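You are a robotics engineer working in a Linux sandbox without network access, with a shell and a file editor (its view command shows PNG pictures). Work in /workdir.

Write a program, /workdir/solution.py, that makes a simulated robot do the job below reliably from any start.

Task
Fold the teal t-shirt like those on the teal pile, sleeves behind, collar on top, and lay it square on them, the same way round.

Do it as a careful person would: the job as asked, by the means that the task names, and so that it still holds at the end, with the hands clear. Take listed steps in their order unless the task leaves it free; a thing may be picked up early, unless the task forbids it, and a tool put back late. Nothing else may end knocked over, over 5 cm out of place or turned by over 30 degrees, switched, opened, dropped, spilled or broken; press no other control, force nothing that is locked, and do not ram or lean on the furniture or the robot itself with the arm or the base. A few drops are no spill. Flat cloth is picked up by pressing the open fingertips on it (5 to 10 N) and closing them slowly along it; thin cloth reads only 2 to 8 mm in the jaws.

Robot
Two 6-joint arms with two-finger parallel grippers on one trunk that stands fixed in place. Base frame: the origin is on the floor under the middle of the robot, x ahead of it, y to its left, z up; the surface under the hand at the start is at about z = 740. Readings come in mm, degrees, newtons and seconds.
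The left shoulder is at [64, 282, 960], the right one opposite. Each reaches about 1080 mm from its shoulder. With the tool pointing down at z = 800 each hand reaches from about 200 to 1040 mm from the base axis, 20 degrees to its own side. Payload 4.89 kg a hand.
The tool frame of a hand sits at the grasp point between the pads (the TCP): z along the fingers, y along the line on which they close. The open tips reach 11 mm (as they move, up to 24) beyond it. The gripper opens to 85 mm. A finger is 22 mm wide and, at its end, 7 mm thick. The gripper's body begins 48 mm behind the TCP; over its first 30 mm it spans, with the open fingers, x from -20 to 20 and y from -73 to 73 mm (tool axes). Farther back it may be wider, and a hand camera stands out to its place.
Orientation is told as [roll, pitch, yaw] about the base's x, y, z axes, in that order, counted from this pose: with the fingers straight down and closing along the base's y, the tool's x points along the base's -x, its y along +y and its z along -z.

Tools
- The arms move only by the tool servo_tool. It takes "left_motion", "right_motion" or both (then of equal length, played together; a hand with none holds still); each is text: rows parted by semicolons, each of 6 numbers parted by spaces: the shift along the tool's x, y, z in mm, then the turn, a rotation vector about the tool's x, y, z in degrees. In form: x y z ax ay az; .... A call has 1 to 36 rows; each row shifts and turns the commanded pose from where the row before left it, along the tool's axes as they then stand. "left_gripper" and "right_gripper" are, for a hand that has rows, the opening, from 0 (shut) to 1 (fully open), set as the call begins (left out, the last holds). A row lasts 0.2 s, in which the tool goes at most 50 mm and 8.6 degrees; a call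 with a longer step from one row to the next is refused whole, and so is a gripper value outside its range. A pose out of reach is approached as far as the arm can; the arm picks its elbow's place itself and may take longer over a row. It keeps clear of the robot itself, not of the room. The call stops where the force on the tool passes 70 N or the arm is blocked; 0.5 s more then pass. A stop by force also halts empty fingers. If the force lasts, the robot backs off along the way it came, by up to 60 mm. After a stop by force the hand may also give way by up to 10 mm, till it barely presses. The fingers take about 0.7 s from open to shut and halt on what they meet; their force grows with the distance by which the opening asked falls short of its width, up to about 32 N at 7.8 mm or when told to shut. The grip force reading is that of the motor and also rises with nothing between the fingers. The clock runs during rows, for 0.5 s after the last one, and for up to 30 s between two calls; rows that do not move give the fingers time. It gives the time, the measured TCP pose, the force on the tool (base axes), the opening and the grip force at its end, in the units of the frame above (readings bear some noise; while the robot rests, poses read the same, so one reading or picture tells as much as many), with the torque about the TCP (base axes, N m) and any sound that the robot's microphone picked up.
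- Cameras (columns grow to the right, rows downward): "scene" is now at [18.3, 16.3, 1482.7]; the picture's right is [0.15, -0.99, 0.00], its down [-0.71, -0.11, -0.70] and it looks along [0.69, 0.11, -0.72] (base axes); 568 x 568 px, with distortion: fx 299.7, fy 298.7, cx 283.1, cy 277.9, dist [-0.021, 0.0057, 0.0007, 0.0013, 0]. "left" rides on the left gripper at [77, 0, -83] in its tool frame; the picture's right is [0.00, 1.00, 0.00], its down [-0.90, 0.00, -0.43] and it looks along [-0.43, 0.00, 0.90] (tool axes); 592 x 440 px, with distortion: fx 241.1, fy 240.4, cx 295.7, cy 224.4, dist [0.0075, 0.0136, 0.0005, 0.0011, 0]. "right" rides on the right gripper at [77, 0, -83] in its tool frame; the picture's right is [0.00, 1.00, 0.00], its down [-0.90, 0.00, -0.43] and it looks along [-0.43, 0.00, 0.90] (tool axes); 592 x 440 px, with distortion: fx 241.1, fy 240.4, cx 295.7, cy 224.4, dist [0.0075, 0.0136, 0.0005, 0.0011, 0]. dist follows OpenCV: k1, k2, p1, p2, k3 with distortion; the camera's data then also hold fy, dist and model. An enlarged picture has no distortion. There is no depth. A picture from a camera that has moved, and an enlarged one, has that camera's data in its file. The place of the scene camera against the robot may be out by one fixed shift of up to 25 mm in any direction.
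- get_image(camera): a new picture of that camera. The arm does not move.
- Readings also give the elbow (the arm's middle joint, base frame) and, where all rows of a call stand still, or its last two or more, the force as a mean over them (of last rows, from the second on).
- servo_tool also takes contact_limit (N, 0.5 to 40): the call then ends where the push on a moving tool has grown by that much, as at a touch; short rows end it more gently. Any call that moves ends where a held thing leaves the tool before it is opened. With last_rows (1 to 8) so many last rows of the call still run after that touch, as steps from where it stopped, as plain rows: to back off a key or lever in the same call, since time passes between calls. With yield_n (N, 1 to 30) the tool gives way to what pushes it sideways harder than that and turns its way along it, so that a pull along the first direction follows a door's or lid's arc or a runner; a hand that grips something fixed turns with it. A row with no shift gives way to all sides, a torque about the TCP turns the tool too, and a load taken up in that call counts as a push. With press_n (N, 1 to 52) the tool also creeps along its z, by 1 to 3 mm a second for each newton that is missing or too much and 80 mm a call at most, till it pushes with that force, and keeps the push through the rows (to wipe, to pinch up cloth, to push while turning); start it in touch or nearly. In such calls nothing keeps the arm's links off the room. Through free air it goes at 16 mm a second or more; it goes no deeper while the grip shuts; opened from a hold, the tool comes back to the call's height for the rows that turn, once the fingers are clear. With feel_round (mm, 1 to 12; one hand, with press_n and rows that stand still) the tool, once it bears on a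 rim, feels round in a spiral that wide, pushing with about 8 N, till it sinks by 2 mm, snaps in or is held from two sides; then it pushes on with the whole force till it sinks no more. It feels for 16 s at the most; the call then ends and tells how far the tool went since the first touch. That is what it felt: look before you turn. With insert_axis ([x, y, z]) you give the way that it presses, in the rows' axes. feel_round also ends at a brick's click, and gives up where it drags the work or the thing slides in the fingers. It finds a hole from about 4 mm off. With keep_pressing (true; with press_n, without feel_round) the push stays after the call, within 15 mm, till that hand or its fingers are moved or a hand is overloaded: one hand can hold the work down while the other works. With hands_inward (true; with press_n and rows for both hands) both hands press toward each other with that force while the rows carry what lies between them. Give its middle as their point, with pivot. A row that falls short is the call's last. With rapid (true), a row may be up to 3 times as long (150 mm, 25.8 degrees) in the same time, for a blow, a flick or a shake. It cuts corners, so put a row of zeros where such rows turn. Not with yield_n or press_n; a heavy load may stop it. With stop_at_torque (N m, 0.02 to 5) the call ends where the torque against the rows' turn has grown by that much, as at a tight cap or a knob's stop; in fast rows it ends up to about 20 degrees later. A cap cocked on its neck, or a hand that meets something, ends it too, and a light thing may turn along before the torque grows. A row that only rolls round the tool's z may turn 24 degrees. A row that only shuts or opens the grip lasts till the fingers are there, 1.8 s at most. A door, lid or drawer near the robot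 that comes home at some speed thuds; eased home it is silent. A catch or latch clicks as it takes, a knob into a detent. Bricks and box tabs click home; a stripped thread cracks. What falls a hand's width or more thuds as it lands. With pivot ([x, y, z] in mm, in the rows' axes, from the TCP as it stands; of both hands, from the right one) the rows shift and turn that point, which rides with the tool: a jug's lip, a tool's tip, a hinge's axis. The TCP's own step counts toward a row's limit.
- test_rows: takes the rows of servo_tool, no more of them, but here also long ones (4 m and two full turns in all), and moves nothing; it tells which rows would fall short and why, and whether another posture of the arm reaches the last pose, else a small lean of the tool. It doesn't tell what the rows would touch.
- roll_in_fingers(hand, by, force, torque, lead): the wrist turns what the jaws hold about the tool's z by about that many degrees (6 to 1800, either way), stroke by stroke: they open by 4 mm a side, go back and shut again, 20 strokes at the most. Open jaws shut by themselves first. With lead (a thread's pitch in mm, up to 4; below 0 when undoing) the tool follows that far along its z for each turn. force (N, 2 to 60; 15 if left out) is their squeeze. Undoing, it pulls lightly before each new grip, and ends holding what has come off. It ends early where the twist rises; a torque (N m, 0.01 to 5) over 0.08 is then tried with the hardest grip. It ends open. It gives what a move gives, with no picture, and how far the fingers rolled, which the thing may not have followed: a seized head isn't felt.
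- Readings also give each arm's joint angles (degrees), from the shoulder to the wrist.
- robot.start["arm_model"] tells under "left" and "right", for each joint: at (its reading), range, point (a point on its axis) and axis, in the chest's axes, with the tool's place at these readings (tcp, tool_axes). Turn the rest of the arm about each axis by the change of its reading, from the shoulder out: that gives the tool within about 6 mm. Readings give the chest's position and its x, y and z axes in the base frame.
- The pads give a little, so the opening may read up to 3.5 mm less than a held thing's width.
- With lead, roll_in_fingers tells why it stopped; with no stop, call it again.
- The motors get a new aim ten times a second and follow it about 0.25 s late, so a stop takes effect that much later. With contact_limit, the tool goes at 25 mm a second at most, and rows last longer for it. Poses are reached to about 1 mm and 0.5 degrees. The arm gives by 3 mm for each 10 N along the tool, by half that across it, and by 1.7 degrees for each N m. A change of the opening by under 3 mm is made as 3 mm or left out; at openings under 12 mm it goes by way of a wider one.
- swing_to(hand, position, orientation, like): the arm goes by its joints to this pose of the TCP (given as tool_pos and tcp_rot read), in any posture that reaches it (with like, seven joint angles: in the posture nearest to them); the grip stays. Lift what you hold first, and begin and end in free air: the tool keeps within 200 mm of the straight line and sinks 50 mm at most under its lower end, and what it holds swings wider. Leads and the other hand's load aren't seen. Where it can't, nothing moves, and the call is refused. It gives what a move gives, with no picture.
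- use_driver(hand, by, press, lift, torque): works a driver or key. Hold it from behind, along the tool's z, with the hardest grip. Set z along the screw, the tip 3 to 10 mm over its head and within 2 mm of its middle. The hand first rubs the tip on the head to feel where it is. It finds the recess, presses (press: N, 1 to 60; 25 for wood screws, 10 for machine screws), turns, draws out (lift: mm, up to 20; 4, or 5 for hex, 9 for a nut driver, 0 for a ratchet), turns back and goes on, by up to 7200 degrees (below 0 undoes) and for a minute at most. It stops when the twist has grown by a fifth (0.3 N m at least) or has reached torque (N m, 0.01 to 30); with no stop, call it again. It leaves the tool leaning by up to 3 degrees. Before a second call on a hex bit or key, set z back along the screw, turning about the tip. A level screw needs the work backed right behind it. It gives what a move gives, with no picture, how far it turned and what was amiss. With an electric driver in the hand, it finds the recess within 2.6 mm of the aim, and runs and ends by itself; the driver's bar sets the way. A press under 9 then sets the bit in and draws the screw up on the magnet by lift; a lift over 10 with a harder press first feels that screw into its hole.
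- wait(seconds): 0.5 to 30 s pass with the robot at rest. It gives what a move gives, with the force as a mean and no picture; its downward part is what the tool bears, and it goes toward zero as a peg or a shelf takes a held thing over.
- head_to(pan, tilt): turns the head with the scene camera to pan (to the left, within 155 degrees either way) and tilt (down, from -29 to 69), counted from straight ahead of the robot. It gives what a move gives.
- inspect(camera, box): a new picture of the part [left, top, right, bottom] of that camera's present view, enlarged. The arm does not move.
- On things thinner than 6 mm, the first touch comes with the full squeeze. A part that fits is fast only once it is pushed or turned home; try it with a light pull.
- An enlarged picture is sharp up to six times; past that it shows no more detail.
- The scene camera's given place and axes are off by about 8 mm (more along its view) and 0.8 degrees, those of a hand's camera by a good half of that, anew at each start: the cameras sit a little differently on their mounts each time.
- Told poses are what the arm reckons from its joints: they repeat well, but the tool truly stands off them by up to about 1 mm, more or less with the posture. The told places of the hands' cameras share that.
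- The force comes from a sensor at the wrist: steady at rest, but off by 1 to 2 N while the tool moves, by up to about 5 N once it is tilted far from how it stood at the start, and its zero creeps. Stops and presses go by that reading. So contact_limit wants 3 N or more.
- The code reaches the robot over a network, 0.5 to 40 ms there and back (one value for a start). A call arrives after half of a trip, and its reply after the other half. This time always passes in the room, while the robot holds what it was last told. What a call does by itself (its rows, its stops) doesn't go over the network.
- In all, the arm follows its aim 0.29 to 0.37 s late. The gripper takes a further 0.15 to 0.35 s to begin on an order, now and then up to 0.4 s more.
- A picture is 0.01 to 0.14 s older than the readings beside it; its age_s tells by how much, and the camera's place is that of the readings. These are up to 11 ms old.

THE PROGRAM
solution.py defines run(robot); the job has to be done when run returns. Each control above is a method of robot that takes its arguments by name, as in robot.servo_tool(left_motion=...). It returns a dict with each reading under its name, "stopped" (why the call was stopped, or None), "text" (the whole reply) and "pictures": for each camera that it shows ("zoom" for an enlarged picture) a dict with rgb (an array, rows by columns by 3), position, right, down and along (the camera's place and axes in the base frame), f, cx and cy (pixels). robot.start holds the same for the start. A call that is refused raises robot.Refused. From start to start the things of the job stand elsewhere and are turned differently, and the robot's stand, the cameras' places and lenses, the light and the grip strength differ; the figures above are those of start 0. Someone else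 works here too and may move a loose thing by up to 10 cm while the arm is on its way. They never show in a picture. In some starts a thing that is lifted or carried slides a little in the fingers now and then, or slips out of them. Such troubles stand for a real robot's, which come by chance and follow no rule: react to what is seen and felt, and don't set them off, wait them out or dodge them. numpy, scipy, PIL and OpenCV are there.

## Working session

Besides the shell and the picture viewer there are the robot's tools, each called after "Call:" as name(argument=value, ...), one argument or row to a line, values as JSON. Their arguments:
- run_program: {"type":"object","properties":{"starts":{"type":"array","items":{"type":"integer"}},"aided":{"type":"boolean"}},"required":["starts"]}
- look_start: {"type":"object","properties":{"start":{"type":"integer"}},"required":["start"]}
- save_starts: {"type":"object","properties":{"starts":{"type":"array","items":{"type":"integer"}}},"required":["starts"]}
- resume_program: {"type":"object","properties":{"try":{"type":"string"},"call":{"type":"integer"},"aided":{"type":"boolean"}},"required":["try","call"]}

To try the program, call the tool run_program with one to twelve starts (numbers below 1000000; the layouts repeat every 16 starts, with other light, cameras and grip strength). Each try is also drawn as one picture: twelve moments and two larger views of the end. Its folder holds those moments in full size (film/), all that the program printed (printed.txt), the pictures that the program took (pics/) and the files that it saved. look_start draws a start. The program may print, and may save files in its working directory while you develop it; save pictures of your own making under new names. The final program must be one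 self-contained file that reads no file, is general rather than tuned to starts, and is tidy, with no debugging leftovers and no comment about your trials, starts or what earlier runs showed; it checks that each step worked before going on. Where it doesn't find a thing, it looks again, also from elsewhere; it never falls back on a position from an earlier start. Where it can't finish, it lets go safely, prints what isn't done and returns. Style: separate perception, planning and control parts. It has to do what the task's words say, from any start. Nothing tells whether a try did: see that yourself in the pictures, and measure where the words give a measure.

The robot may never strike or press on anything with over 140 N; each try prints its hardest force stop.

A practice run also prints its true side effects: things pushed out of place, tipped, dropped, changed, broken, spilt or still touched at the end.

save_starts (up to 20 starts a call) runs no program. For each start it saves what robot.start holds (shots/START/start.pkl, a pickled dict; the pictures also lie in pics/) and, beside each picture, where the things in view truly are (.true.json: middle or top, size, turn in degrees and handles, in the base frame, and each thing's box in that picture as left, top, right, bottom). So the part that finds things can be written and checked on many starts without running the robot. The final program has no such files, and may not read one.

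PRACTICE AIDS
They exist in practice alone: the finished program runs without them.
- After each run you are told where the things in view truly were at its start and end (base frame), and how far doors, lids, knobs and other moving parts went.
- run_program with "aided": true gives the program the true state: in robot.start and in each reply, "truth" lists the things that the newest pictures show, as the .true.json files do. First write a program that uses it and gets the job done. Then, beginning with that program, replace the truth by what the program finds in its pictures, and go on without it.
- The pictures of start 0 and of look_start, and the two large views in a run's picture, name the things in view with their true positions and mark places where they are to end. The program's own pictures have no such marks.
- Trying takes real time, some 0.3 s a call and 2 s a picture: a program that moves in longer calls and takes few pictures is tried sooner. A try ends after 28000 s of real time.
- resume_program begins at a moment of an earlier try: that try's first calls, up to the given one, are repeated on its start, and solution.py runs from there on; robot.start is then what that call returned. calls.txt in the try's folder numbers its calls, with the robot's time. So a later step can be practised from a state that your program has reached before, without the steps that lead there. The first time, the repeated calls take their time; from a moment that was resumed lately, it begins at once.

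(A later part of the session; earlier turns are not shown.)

```bash
cd /workdir; cat src/a_head.py src/b_geometry.py
```

```text
"""Spread a crumpled t-shirt, fold it like those on the pile and lay it on them.

The parts: geometry, perception (pictures to outlines and poses), planning (outlines to
grasps and paths), control (paths to robot calls) and the job that strings them together.
Lengths are in mm and angles in degrees, in the robot's base frame.
"""
import contextlib
import itertools
from dataclasses import dataclass, replace

import cv2
import numpy as np
from scipy import ndimage, optimize
from scipy.spatial.transform import Rotation

HANDS = ("left", "right")
SIDE = {"left": 1, "right": -1}
NOMINAL_TABLE_Z = 740.0


class Trouble(Exception):
    """A step went wrong in a way that a new look and a new try may mend."""


# ----------------------------------------------------------------------------------------
# Geometry
# ----------------------------------------------------------------------------------------
# A pose is [x, y, z, yaw, lean_x, lean_y]: the fingers point down, are turned by yaw about
# the vertical and then leaned toward (lean_x, lean_y) by that vector's length.

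FINGERS_DOWN = np.diag([-1.0, 1.0, -1.0])
FULL_OPENING, PINCH_OPENING, DEEP_OPENING = 85.0, 40.0, 60.0


def heading(angle):
    """The level unit vector at this angle from the x axis."""
    a = np.radians(angle)
    return np.stack([np.cos(a), np.sin(a)], -1)


def bearing(v):
    v = np.asarray(v)
    return np.degrees(np.arctan2(v[..., 1], v[..., 0]))


def wrap(angle, period=360.0):
    return (angle + period / 2) % period - period / 2


def norm(v):
    return np.linalg.norm(v, axis=-1)


def unit(v):
    return v / np.maximum(norm(v), 1e-9)[..., None]


def dot(a, b):
    return (a * b).sum(-1)


def joined(*parts):
    """Vectors made of these parts, one for each entry of the parts."""
    return np.stack(np.broadcast_arrays(*parts), -1).astype(float)


def turned(points, angle):
    c, s = heading(angle)
    return np.asarray(points, float) @ np.array([[c, s], [-s, c]])


def at_height(points, z):
    return joined(*np.moveaxis(np.asarray(points), -1, 0), z)


def axes_of(poses):
    """The tool's axes, as the columns of a matrix."""
    flat = np.reshape(poses, (-1, 6))
    lean = Rotation.from_rotvec(joined(flat[:, 5], -flat[:, 4], 0), degrees=True)
    yaw = Rotation.from_rotvec(joined(0, 0, flat[:, 3]), degrees=True)
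    return ((lean * yaw).as_matrix() @ FINGERS_DOWN).reshape(*np.shape(poses)[:-1], 3, 3)


def pose_of(position, axes, yaw_near):
    lean = unit(axes[:2, 2]) * np.degrees(np.arccos(np.clip(-axes[2, 2], -1, 1)))
    yaw = bearing(-(FINGERS_DOWN @ axes_of([0, 0, 0, 0, *lean]).T @ axes)[:2, 0])
    return np.array([*position, yaw_near + wrap(yaw - yaw_near), *lean])


def tip_reach(opening):
    """How far the fingertips stand beyond the TCP; they swing on 57 mm links."""
    sine = opening / 114.3 - 0.1
    return 11 + 57.15 * (np.sqrt(1 - sine ** 2) - 0.765)


def raised(poses, by):
    return poses + [0, 0, by, 0, 0, 0]


def tip_of(poses):
    return poses[..., :3] + tip_reach(0) * axes_of(poses)[..., 2]


def tip_pose(tip, yaw, lean, floor, opening=0.0):
    """The pose with the fingertips here, or as much higher as keeps them off the floor."""
    poses = joined(*np.moveaxis(tip, -1, 0), yaw, *np.moveaxis(lean, -1, 0))
    axes = axes_of(poses)
    lowest = poses[..., 2] - 11 * np.abs(axes[..., 2, 0]) - (opening / 2 + 7) * np.abs(axes[..., 2, 1])
    poses[..., :3] -= tip_reach(opening) * axes[..., 2]
    poses[..., 2] += np.maximum(floor - lowest, 0.0)
    return poses


def evenly(polygon, spacing):
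    """Points at even steps round a closed polygon."""
    ring = np.vstack([polygon, polygon[:1]])
    run = np.concatenate([[0], np.cumsum(np.linalg.norm(np.diff(ring, axis=0), axis=1))])
    return blend(np.arange(0, run[-1], spacing), run, ring)


def blend(at, knots, values):
    """Rows of values, given at the knots, interpolated along straight lines."""
    return np.stack([np.interp(at, knots, column) for column in np.transpose(values)], -1)


def hull_of(points):
    return cv2.convexHull(np.asarray(points, np.float32))[:, 0].astype(float)


class Arm:
    """Reach and bulk of one arm in its elbow-up posture. The right arm is worked out mirrored."""

    HAND_BALLS = np.array([[0, 0, -170], [0, 0, -100], [0, 35, -42], [0, -35, -42], [77, 0, -83]])
    RADII = np.float32([72] * 5 + [62, 55, 52, 52] + [50, 50] + [48, 55, 35, 35, 30])

    def __init__(self, hand, model, chest):
        self.mirror = np.array([1.0, SIDE[hand], 1.0])
        point = (np.array(model["point"]) + chest) * self.mirror
        axis = np.array(model["axis"]) * self.mirror
        tcp = (np.array(model["tcp"]) + chest) * self.mirror
        out = axis[1] * np.sign(axis[1] @ (point[0] - point[1]))
        flange = point[5] + axis[5] * ((point[6] - point[5]) @ axis[5])
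        self.root = np.array([*point[0, :2], point[1, 2]])
        self.base = (self.root * self.mirror)[:2]
        self.upper = norm(np.cross(point[3] - point[1], out))
        self.fore = norm(np.cross(point[4] - point[3], out))
        self.wrist = norm(flange - point[5])
        self.tool = norm(tcp - flange)
        self.inset = (self.root - flange) @ out
        self.limits = np.array(model["range"])[[1, 3, 4, 6]] + [4, -4]

    def azimuth(self, places):
        """The way the arm points when its hand is over these places."""
        d = np.asarray(places)[..., :2] - self.base
        return bearing(d) + self.mirror[1] * np.degrees(np.arcsin(self.inset / np.maximum(norm(d), self.inset)))

    def posture(self, poses):
        """How far inside its reach the arm is at these poses, and the centres of balls that cover it."""
        axes = axes_of(poses) * self.mirror[:, None]
        x, z, tcp, up = axes[..., 0], axes[..., 2], poses[..., :3] * self.mirror, np.array([0, 0, 1.0])
        flange = tcp - self.tool * z
        pan = self.mirror[1] * self.azimuth(flange * self.mirror)
        ahead, out = at_height(heading(pan), 0), at_height(heading(pan + 90), 0)
        link = unit(np.cross(z, out))
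        wrist = flange - self.wrist * link - self.root
        span = np.hypot(dot(wrist, ahead), wrist[..., 2])
        elbow = np.arccos(np.clip((span ** 2 - self.upper ** 2 - self.fore ** 2) / (2 * self.upper * self.fore), -1, 1))
        lift = (np.arctan2(dot(wrist, ahead), wrist[..., 2])
                - np.arctan2(self.fore * np.sin(elbow), self.upper + self.fore * np.cos(elbow)))
        bend = (np.degrees(lift + elbow - np.arctan2(dot(link, ahead), link[..., 2])) + 166) % 360 - 76
        roll = np.degrees(np.arctan2(dot(np.cross(link, x), z), -dot(link, x)))
        joints = joined(np.degrees(lift), np.degrees(elbow), bend, roll)
        margin = np.min([self.upper + self.fore - 8 - span, span - 160,
                         norm((flange - self.root)[..., :2]) - self.inset - 70,
                         500 * (0.88 - np.abs(dot(z, out))), 5 * (200 - np.abs(poses[..., 3] - self.mirror[1] * pan)),
                         5 * np.minimum(joints - self.limits[:, 0], self.limits[:, 1] - joints).min(-1)], axis=0)
        upper = self.upper * (np.sin(lift)[..., None] * ahead + np.cos(lift)[..., None] * up)
        fore = wrist + self.inset * out - upper
        balls = [self.root + share * upper - self.inset * out for share in np.linspace(0, 1, 5)]
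        balls += [self.root + upper + share * fore for share in np.linspace(0, 1, 4)]
        balls += [self.root + wrist, flange] + [tcp + axes @ ball for ball in self.HAND_BALLS]
        return margin, np.stack(balls, -2) * self.mirror

    def pose_at(self, tips, yaw, floor, extra_lean=0.0):
        """The poses that put the shut fingertips here, leaned outward as far as the reach calls for."""
        azimuth = self.azimuth(tips)
        ahead, rise = dot(tips[..., :2] - self.base, heading(azimuth)), tips[..., 2] - self.root[2]
        down = self.tool + tip_reach(0)
        hand, arm, distance = np.hypot(self.wrist, down), self.upper + self.fore - 45, np.hypot(ahead, rise)
        spread = np.arccos(np.clip((distance ** 2 + hand ** 2 - arm ** 2) / (2 * distance * hand), -1, 1))
        lean = np.degrees(np.arctan2(ahead, -rise) - np.arctan2(self.wrist, down) - np.maximum(spread, 0.3))
        lean = np.clip(lean, 0, np.maximum(30 + 0.4 * (tips[..., 2] - floor), 30))
        return tip_pose(tips, np.clip(yaw, azimuth - 155, azimuth + 155), lean[..., None] * heading(azimuth) + extra_lean, floor)


@dataclass
class Rect:
    """A level rectangle; its length lies along its angle."""

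    centre: np.ndarray
    angle: float
    length: float
    width: float

    def place(self, local):
        return self.centre + turned(local, self.angle)

    def local(self, points):
        return turned(np.asarray(points) - self.centre, -self.angle)

    def corners(self, grow=0.0):
        """Front left, front right, back right, back left."""
        a, b = self.length / 2 + grow, self.width / 2 + grow
        return self.place([[a, b], [a, -b], [-a, -b], [-a, b]])

    def depth(self, points):
        """How far inside these points are; below zero outside."""
        over = np.abs(self.local(points)) - [self.length / 2, self.width / 2]
        return -np.linalg.norm(np.maximum(over, 0), axis=-1) - np.minimum(over.max(-1), 0)
```

```bash
cd /workdir; cat src/c_perception.py src/d_shirt.py
```

```text
# ----------------------------------------------------------------------------------------
# Perception: cameras, colours, table and pile
# ----------------------------------------------------------------------------------------

CELL = 2.0
NOMINAL_FOLDED = (365.0, 280.0)


class Camera:
    """A picture with its geometry. A mending is [base shift, mount shift, mount turn]."""

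    def __init__(self, picture, mending=None):
        self.picture = picture
        self.rgb = np.ascontiguousarray(picture["rgb"])
        self.axes = np.stack([picture["right"], picture["down"], picture["along"]], 1).astype(float)
        self.position = np.array(picture["position"], float)
        if mending is not None:
            self.position += mending[:3] + self.axes @ mending[3:6]
            self.axes = self.axes @ cv2.Rodrigues(np.radians(mending[6:]))[0]
        self.focal = np.array([picture["f"], picture.get("fy", picture["f"])], float)
        self.middle = np.array([picture["cx"], picture["cy"]], float)
        self.dist = np.array(picture["dist"], float) if picture.get("dist") is not None else np.zeros(5)

    def project(self, points):
        p = (np.asarray(points, float) - self.position) @ self.axes
        depth = np.maximum(p[..., 2], 1e-3)
        x, y = np.clip(p[..., 0] / depth, -2, 2), np.clip(p[..., 1] / depth, -2, 2)
        k1, k2, p1, p2, k3 = self.dist
        r2 = x * x + y * y
        gain = 1 + r2 * (k1 + r2 * (k2 + r2 * k3))
        bent = np.stack([x * gain + 2 * p1 * x * y + p2 * (r2 + 2 * x * x),
                         y * gain + p1 * (r2 + 2 * y * y) + 2 * p2 * x * y], -1)
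        return self.middle + self.focal * bent

    def sample(self, image, points):
        """The image's values at a grid of points in the room, and which of them are in view."""
        uv = self.project(points).astype(np.float32)
        height, width = image.shape[:2]
        seen = (uv[..., 0] > 1) & (uv[..., 0] < width - 2) & (uv[..., 1] > 1) & (uv[..., 1] < height - 2)
        return cv2.remap(image, uv[..., 0], uv[..., 1], cv2.INTER_LINEAR, borderMode=cv2.BORDER_REPLICATE), seen

    def cast(self, points, z):
        """Where the lines of sight through these points meet the level plane at z."""
        d = np.asarray(points, float) - self.position
        return (self.position + d * ((z - self.position[2]) / d[..., 2:]))[..., :2]

    def box_round(self, points, border):
        uv = self.project(points)
        size = np.array(self.rgb.shape[1::-1])
        low, high = np.clip(uv.min(0) - border, 0, size - 24), np.clip(uv.max(0) + border, 24, size)
        return [int(v) for v in (*low, *high)]


def white_of(rgb):
    """The colour of the light, from the bright and nearly grey parts of a picture."""
    c = rgb[::3, ::3].reshape(-1, 3).astype(np.float32)
    grey = c[(np.ptp(c, axis=1) < 0.16 * c.max(1)) & (c.max(1) < 253)]
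    if len(grey) < 50:
        return np.ones(3, np.float32)
    white = np.median(grey[grey[:, 1] >= np.percentile(grey[:, 1], 70)], 0)
    return white / white[1]


def balanced(rgb):
    return cv2.GaussianBlur(rgb.astype(np.float32), (0, 0), 0.8) / white_of(rgb) + 3


def is_teal(colour):
    r, g, b = np.moveaxis(colour, -1, 0)
    return (g - r > 0.115 * (g + r)) & (b - g < 0.5 * (g - r)) & (b > r) & (g > 20)


def is_orange(colour):
    r, g, b = np.moveaxis(colour, -1, 0)
    return (r - b > 0.22 * (r + b)) & (g > b * 1.25) & (r > 45)


def disc(radius):
    n = 2 * int(round(radius / CELL)) + 1
    return cv2.getStructuringElement(cv2.MORPH_ELLIPSE, (n, n))


def opened(mask, radius):
    return cv2.morphologyEx(mask.astype(np.uint8), cv2.MORPH_OPEN, disc(radius)) > 0


def grown(mask, radius):
    return cv2.dilate(mask.astype(np.uint8), disc(radius)) > 0


def blobs(mask, least_area):
    """The connected parts of a mask, largest first."""
    _, label, stats, _ = cv2.connectedComponentsWithStats(mask.astype(np.uint8))
    area = stats[1:, cv2.CC_STAT_AREA] * CELL ** 2
    return [label == i + 1 for i in np.argsort(-area) if area[i] >= least_area]


class PlaneView:
    """A picture resampled on a grid in a plane; masks are indexed [first axis, second axis]."""

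    def __init__(self, camera, low, high, to_room):
        self.camera = camera
        self.low = np.array(low, float)
        spans = [np.arange(a, b, CELL) for a, b in zip(low, high)]
        self.grid = np.stack(np.meshgrid(*spans, indexing="ij"), -1)
        self.colour, self.seen = camera.sample(balanced(camera.rgb), to_room(self.grid))
        self.teal = is_teal(self.colour) & self.seen
        self.orange = is_orange(self.colour) & self.seen

    @classmethod
    def level(cls, camera, low, high, z):
        return cls(camera, low, high, lambda grid: at_height(grid, z))

    def cloth(self):
        """Teal cloth together with the print on it."""
        teal = opened(self.teal, 3)
        both = (teal | (self.orange & grown(teal, 14))).astype(np.uint8)
        both = cv2.morphologyEx(both, cv2.MORPH_CLOSE, disc(4)) > 0
        holes = ndimage.binary_fill_holes(both) & ~both
        return both | (holes & ~grown(opened(holes, 22), 22))

    def inside(self, polygon):
        mask = np.zeros(self.seen.shape, np.uint8)
        cells = np.round((np.asarray(polygon) - self.low) / CELL * 8).astype(np.int32)
        return cv2.fillPoly(mask, [cells[:, ::-1].copy()], 1, shift=3) > 0

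    def outline(self, mask):
        found, _ = cv2.findContours(mask.astype(np.uint8), cv2.RETR_EXTERNAL, cv2.CHAIN_APPROX_NONE)
        return self.low + CELL * max(found, key=len)[:, 0, ::-1]

    def value_at(self, image, points):
        cells = np.moveaxis((np.asarray(points) - self.low) / CELL, -1, 0)
        return ndimage.map_coordinates(image, cells, order=1, mode="nearest")

    def logo(self, mask):
        """The middle of the largest orange spot on this cloth, or None."""
        r, _, b = np.moveaxis(self.colour, -1, 0)
        warmth = (r - b) / (r + b)
        warmth = np.maximum(warmth - np.median(warmth[mask]), 0) * ~grown(~mask, 6)
        warmth = cv2.GaussianBlur(warmth.astype(np.float32), (0, 0), 9 / CELL)
        if warmth.max() < 0.25:
            return None
        peak = self.grid[np.unravel_index(warmth.argmax(), warmth.shape)]
        return self.grid[(warmth > 0.65 * warmth.max()) & (norm(self.grid - peak) < 45)].mean(0)

    def way_to_collar(self, mask, logo):
        """The angle that points from the lettering to the logo above it."""
        red = self.colour[..., 0] / self.colour[..., 1]
        distance = norm(self.grid - logo)
        near = ~grown(~mask, 12) & (distance > 42) & (distance < 112)
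        ink = np.maximum(red[near] - np.median(red[mask]) - 0.08, 0) + 1e-9
        return bearing(logo - np.average(self.grid[near], 0, ink))


def find_table(view, seed):
    """The table top's bounds (low, high), searched outward from a point on it."""
    shade = cv2.GaussianBlur(np.log(view.colour[..., 1]), (0, 0), 1.5)
    usable = ~grown(~view.seen, 8) & ~grown(view.cloth(), 25)
    seed = np.round((seed - view.low) / CELL).astype(int)
    bounds = [[max(s - 110, 0), s + 110] for s in seed]
    for axis in (0, 1, 0):
        step = np.abs(np.roll(shade, 4, axis) - np.roll(shade, -4, axis)) > 0.09
        low, high = bounds[1 - axis]
        band = slice(low + 15, high - 15)
        edge, valid = [m[:, band] if axis == 0 else m[band].T for m in (step & usable, usable)]
        stop = (edge.sum(1) > 0.7 * valid.sum(1)) & (valid.sum(1) > 25)
        sight = (view.seen[:, band] if axis == 0 else view.seen[band].T).mean(1)
        stop |= sight < 0.15
        stop[[0, -1]] = True
        lines = np.flatnonzero(stop)
        bounds[axis] = [lines[lines < seed[axis]].max() - 3, lines[lines > seed[axis]].min() + 3]
    low, high = view.low + CELL * np.array(bounds).T
    return low, high


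def box_shadow(camera, rect, bottom, top, z, grow=0.0):
    """The outline that a box hides on the level plane at z."""
    corners = rect.corners(grow)
    cast = camera.cast(np.vstack([at_height(corners, bottom), at_height(corners, top)]), z)
    return hull_of(cast)


def pile_shadow(camera, pile, bottom, top, z):
    """The outline that the pile hides on the level plane at z. Its rounded edges and its shoulders fall away."""
    a, b = pile.length / 2, pile.width / 2 - 2
    rim = np.array([[2 - a, b, top - 4], [a - 40, b, top - 4], [a - 12, 0.54 * b, top - 14]])
    rim = np.vstack([rim, rim * [1, -1, 1]])
    places = pile.place(rim[:, :2])
    return hull_of(camera.cast(np.vstack([at_height(places, bottom), np.c_[places, rim[:, 2]]]), z))


def fit_pile(view, outline, guess, bottom, top):
    """The pile whose shadow best follows this outline, and the share of its edge that does."""
    def gaps(p):
        hull = pile_shadow(view.camera, Rect(p[:2], *p[2:]), bottom, top, top)
        along = np.roll(hull, -1, 0) - hull
        normal = along[:, ::-1] * [1, -1] / np.linalg.norm(along, axis=1, keepdims=True)
        edge = (outline @ normal.T - (hull * normal).sum(1)).max(1)
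        return np.append(edge, np.tile(0.1 * (p[3:] - [guess.length, guess.width]), 10))

    def slopes(p):
        return np.stack([(gaps(p + d) - gaps(p - d)) / 0.4 for d in 0.2 * np.eye(5)], 1)

    p = np.array([*guess.centre, guess.angle, guess.length, guess.width])
    for scale in (10.0, 3.0):
        p = optimize.least_squares(gaps, p, slopes, loss="cauchy", f_scale=scale, max_nfev=15).x
    pile = Rect(p[:2], wrap(p[2]), *p[3:])
    rim = evenly(pile_shadow(view.camera, pile, bottom, top, top), 10)
    return pile, np.mean(np.linalg.norm(rim[:, None] - outline, axis=2).min(1) < 10)


def find_pile(view, place, bottom, top):
    """The folded shirt near a place in a view of the plane at its top: its rectangle and its fit, or None.

    The rectangle's angle points to the collar.
    """
    for mask in blobs(view.cloth(), 40000):
        near = mask & (norm(view.grid - place) < 200)
        logo = view.logo(near) if near.sum() > 5000 else None
        if logo is not None:
            angle = view.way_to_collar(mask, logo)
            guess = Rect(logo - 6 * heading(angle), angle, *NOMINAL_FOLDED)
            outline = view.outline(mask)[::3]
            outline = outline[guess.depth(outline) > -90]
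            if len(outline) > 30:
                return fit_pile(view, outline, guess, bottom, top)
    return None


def likely_piles(view):
    """Places worth a closer look: the middle of each piece of cloth, and the prints on it."""
    places = []
    for mask in blobs(view.cloth(), 40000):
        spots = blobs(grown(view.orange & mask, 30), 2500)
        for part in [*spots[:2], mask]:
            place = view.grid[part].mean(0)
            places += [place] if all(norm(place - other) > 90 for other in places) else []
    return places


def find_fingertip(camera, pose):
    """The end of the nearer shut finger as (point in the room, pixel where it shows), or None."""
    across, closing, along = axes_of(pose).T
    point = tip_of(pose)
    point += 7 * closing * np.sign(closing @ (camera.position - point))
    span = np.arange(-75, 75, 0.5)
    grid = point + span[:, None, None] * along + span[None, :, None] * across
    light, _ = camera.sample(balanced(camera.rgb)[..., 1], grid)
    light = np.maximum(light / np.percentile(light, 70), 0.36)
    sideways = ndimage.gaussian_filter(light, (6, 2), order=(0, 1))
    endways = ndimage.gaussian_filter(light, (2, 7), order=(1, 0))
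    edges = np.stack([-np.roll(sideways, (16, 22), (0, 1)), np.roll(sideways, (16, -22), (0, 1)), endways])
    score = (edges.min(0) + 0.2 * edges.sum(0))[30:-30, 30:-30]
    cell = np.add(np.unravel_index(np.argmax(score), score.shape), 30)
    return (point, camera.project(grid[tuple(cell)])) if edges[:, cell[0], cell[1]].min() > 0.012 else None


def fit_mending(sightings):
    """The scene camera's mending from (picture, point in the room, pixel) triples."""
    spread = np.array([14.0] * 3 + [7.0] * 3 + [0.7] * 3)

    def misses(mending):
        out = [mending / spread]
        for picture, point, pixel in sightings:
            camera = Camera(picture, mending)
            out.append((camera.project(point) - pixel) * np.linalg.norm(point - camera.position) / camera.focal)
        return np.concatenate(out)

    return optimize.least_squares(misses, np.zeros(9), loss="soft_l1", f_scale=2.0).x


# ----------------------------------------------------------------------------------------
# Perception: the shirt
# ----------------------------------------------------------------------------------------
# The shirt's own frame: x runs from the hem to the collar, whose two points lie at x = 0.

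SHOULDER = np.array([-60.0, 207.0])
CUFF = np.array([-178.0, 358.0])
HEM_CORNER = np.array([-677.0, 235.0])
LOGO = np.array([-163.0, 0.0])
HALF_SHIRT = np.array([[-21, 0], [-17, 50], [0, 75], [-14, 93], SHOULDER, CUFF, [-295, 278], [-276, 235], HEM_CORNER])
SHIRT_MIDDLE = np.array([-330.0, 0.0])


def shirt_outline(length=np.inf, spacing=14):
    """Points round the flat shirt when what lies beyond this length is folded under."""
    outline = evenly(np.vstack([HALF_SHIRT, HALF_SHIRT[:0:-1] * [1, -1]]), 4)
    return evenly(outline.clip([-length, -np.inf]), spacing)


def top_edge_at(y):
    return np.interp(abs(y), HALF_SHIRT[:6, 1], HALF_SHIRT[:6, 0])


class Patch:
    """The cloth as it shows in a plane."""

    def __init__(self, view, mask):
        self.view, self.mask = view, mask
        self.area = mask.sum() * CELL ** 2
        self.centre = view.grid[mask].mean(0)
        self.outline = view.outline(mask)
        inner, outer = (cv2.distanceTransform(m.astype(np.uint8), cv2.DIST_L2, 3) for m in (mask, ~mask))
        self.distance = (outer - inner) * CELL / 0.955
        self.logo = view.logo(mask)

    @classmethod
    def largest(cls, view, hidden):
        found = blobs(opened(view.cloth() & ~hidden, 5), 4000)
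        return cls(view, ndimage.binary_fill_holes(found[0])) if found else None

    def gap(self, points):
        """How far outside the cloth these points lie; below zero inside."""
        return self.view.value_at(self.distance, points)

    def edge_from(self, point, direction):
        """The first place on the cloth's edge on the way from a point inside it."""
        way = point + np.arange(0, 400.0)[:, None] * direction
        return way[np.argmax(self.gap(way) > 0)]

    def inside_edge(self, point, angle, inset):
        """The place that lies this far inside the cloth's edge, on the line through a point near that edge."""
        return self.edge_from(point - 45 * heading(angle), heading(angle)) - inset * heading(angle)

    def inward(self, point):
        near = self.mask & (np.linalg.norm(self.view.grid - point, axis=-1) < 50)
        return unit(self.view.grid[near].mean(0) - point)

    def corners(self):
        """The points where the outline stands out most, the sharpest first."""
        filled = cv2.GaussianBlur(self.mask.astype(np.float32), (0, 0), 22 / CELL)
        bluntness = self.view.value_at(filled, self.outline)
        chosen = []
        for i in np.argsort(bluntness):
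            if bluntness[i] < 0.47 and all(np.linalg.norm(self.outline[i] - c) > 60 for c in chosen):
                chosen.append(self.outline[i])
        return np.array(chosen)


class ShirtFit:
    """The outline of the flat shirt, folded across at this length, laid over a patch. It may stretch and shear a little.

    Of its sides, 1 is the left one, seen toward the collar.
    """

    def __init__(self, patch, length=np.inf):
        self.patch = patch
        self.points = shirt_outline(length)
        self.weights = np.where(np.abs(self.points[:, 1]) > HEM_CORNER[1] + 4, 0.4, 1.0)
        self.body = np.array([[x, y] for x in np.linspace(self.points[:, 0].min() + 37, -96, 9) for y in np.linspace(-180, 180, 5)])
        self.logo = patch.logo
        self.params = max((self.refined(guess) for guess in self.guesses()), key=self.merit)
        self.angle = self.params[2]
        self.gaps = patch.gap(self.place(self.points))
        self.share = np.average(np.abs(self.gaps) < 12, weights=self.weights)
        self.face_up = self.logo is not None and norm(self.place(LOGO) - self.logo) < 45

    def place(self, local, params=None):
        x, y, angle, longer, wider, shear = self.params if params is None else params
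        strained = (np.asarray(local, float) - SHIRT_MIDDLE) @ np.array([[1 + longer, shear], [shear, 1 + wider]])
        return turned(strained, angle) + [x, y]

    def guesses(self):
        steps = np.arange(-120, 121, 12.0)
        round_centre = self.patch.centre + np.stack(np.meshgrid(steps, steps), -1).reshape(-1, 2)
        local = np.vstack([self.points[::3], self.body[::2]]) - SHIRT_MIDDLE
        count, found = len(self.points[::3]), []
        for angle in range(0, 360, 5):
            centres = round_centre - turned(local.mean(0), angle)
            cells = ((centres[:, None] + turned(local, angle) - self.patch.view.low) / CELL).astype(int)
            gap = self.patch.distance[tuple(np.moveaxis(np.clip(cells, 0, np.subtract(self.patch.mask.shape, 1)), -1, 0))]
            score = np.average(np.exp(-(gap[:, :count] / 18) ** 2), axis=1, weights=self.weights[::3])
            score += 0.5 * (gap[:, count:] < 0).mean(1)
            if self.logo is not None:
                miss = np.linalg.norm(centres + turned(LOGO - SHIRT_MIDDLE, angle) - self.logo, axis=1)
                score += 0.3 * (miss < 45)
            found.append((score.max(), *centres[score.argmax()], angle))
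        guesses = []
        for _, x, y, angle in sorted(found, reverse=True):
            if len(guesses) < 3 and all(abs(wrap(angle - g[2])) > 25 for g in guesses):
                guesses.append([x, y, angle, 0, 0, 0])
        return guesses

    def refined(self, guess):
        def misses(params):
            edge = self.patch.gap(self.place(self.points, params)) * self.weights
            logo = self.place(LOGO, params) - self.logo if self.logo is not None else np.zeros(2)
            return np.concatenate([edge, np.tile(logo, 2), np.tile(params[3:] * 120, 5)])

        most = np.array([np.inf, np.inf, np.inf, 0.06, 0.09, 0.07])
        return optimize.least_squares(misses, guess, bounds=(-most, most), loss="cauchy", f_scale=7.0, max_nfev=20,
                                      x_scale=[1, 1, 0.2, 0.004, 0.004, 0.004]).x

    def merit(self, params):
        edge = np.exp(-(self.patch.gap(self.place(self.points, params)) / 12) ** 2)
        filled = self.patch.gap(self.place(self.body, params)) < 0
        logo = self.logo is not None and norm(self.place(LOGO, params) - self.logo) < 45
        return np.average(edge, weights=self.weights) + 0.5 * filled.mean() + 0.3 * logo

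    def misfit_near(self, local, radius=45):
        """How far the cloth's edge strays from the shirt's outline round a point of it."""
        return max(np.abs(self.gaps[norm(self.points - local) < radius]), default=np.inf)

    def free_sleeves(self):
        """The sides whose sleeves stand out, and so lie neither on the body nor under it."""
        return [side for side in (1, -1) if self.patch.gap(self.place(joined([-120, -160, -200], side * 268))).min() < 0]

    def collar(self):
        """The middle between the collar's points, found from the cloth's edge round the neck alone."""
        points = shirt_outline(spacing=4)
        points, rough = points[norm(points) < 175], self.place([0, 0])

        def misses(shift):
            edge = self.patch.gap(rough + shift[:2] + turned(points, self.angle + shift[2]))
            return np.concatenate([edge, shift * [0.1, 0.1, 0.5]])

        tries = [optimize.least_squares(misses, [*(side * heading(self.angle + 90)), 0.0], loss="soft_l1", f_scale=4.0,
                                        max_nfev=15) for side in (-24, 0, 24)]
        return rough + min(tries, key=lambda found: found.cost).x[:2]


class HalvedShirt:
    """The shirt folded across, measured in a frame that runs from the middle of its crease to its collar."""

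    def __init__(self, fit):
        self.patch, collar = fit.patch, fit.collar()
        crease = fit.patch.edge_from(fit.place([-250, 0]), heading(fit.angle + 180))
        ends = [fit.patch.edge_from(crease + 35 * heading(fit.angle), heading(fit.angle + 90 * side)) for side in (1, -1)]
        self.frame = Rect(collar, bearing(collar - np.mean(ends, axis=0)), 0, 0)
        self.width = norm(ends[0] - ends[1])

    def length_at(self, y):
        edge = [self.patch.edge_from(self.frame.place([-250, y + step]), heading(self.frame.angle + 180)) for step in (-20, 0, 20)]
        return -np.median(self.frame.local(edge)[:, 0])

    def flaws(self, length, width):
        """How far the shirt is from giving a clean packet of this size, in mm."""
        lengths = np.array([self.length_at(side * width / 2) for side in (1, -1)])
        outline = self.frame.local(self.patch.outline)
        return {"too long": lengths.max() - length, "too short": length - lengths.min(), "askew": 0.7 * np.ptp(lengths),
                "gathered": (2 * HEM_CORNER[1] - self.width) / 2.5,
                "hem out": outline[np.abs(outline[:, 1]) < SHOULDER[1], 0].max() + 5}


def stack_flaws(pile, bare, loaded):
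    """How far the shirt on the pile is from lying square on it, in mm, from like views before and after."""
    if bare is None or loaded is None or loaded.logo is None:
        return {"not lying flat with its print up": np.inf}
    below, above = pile.local(bare.outline), pile.local(loaded.outline)
    middle = [below[:, 0].max() + LOGO[0], (below[:, 1].min() + below[:, 1].max()) / 2]
    return {"sticking out": max(*(above.max(0) - below.max(0)), *(below.min(0) - above.min(0))),
            "off the middle": np.abs(pile.local(loaded.logo) - middle).max()}


def hanging_patch(camera, centre, angle, pile_corners):
    """The cloth in the upright plane through the fingertips, as [drop, way along the hands' line]."""
    along, down = np.append(heading(angle), 0), np.array([0, 0, -1.0])
    view = PlaneView(camera, (-40, -520), (860, 520), lambda g: centre + g[..., :1] * down + g[..., 1:] * along)
    normal, rays = np.cross(along, down), pile_corners - camera.position
    hits = camera.position + rays * ((centre - camera.position) @ normal / (rays @ normal))[:, None] - centre
    return Patch.largest(view, view.inside(hull_of(np.stack([hits @ down, hits @ along], -1))))
```

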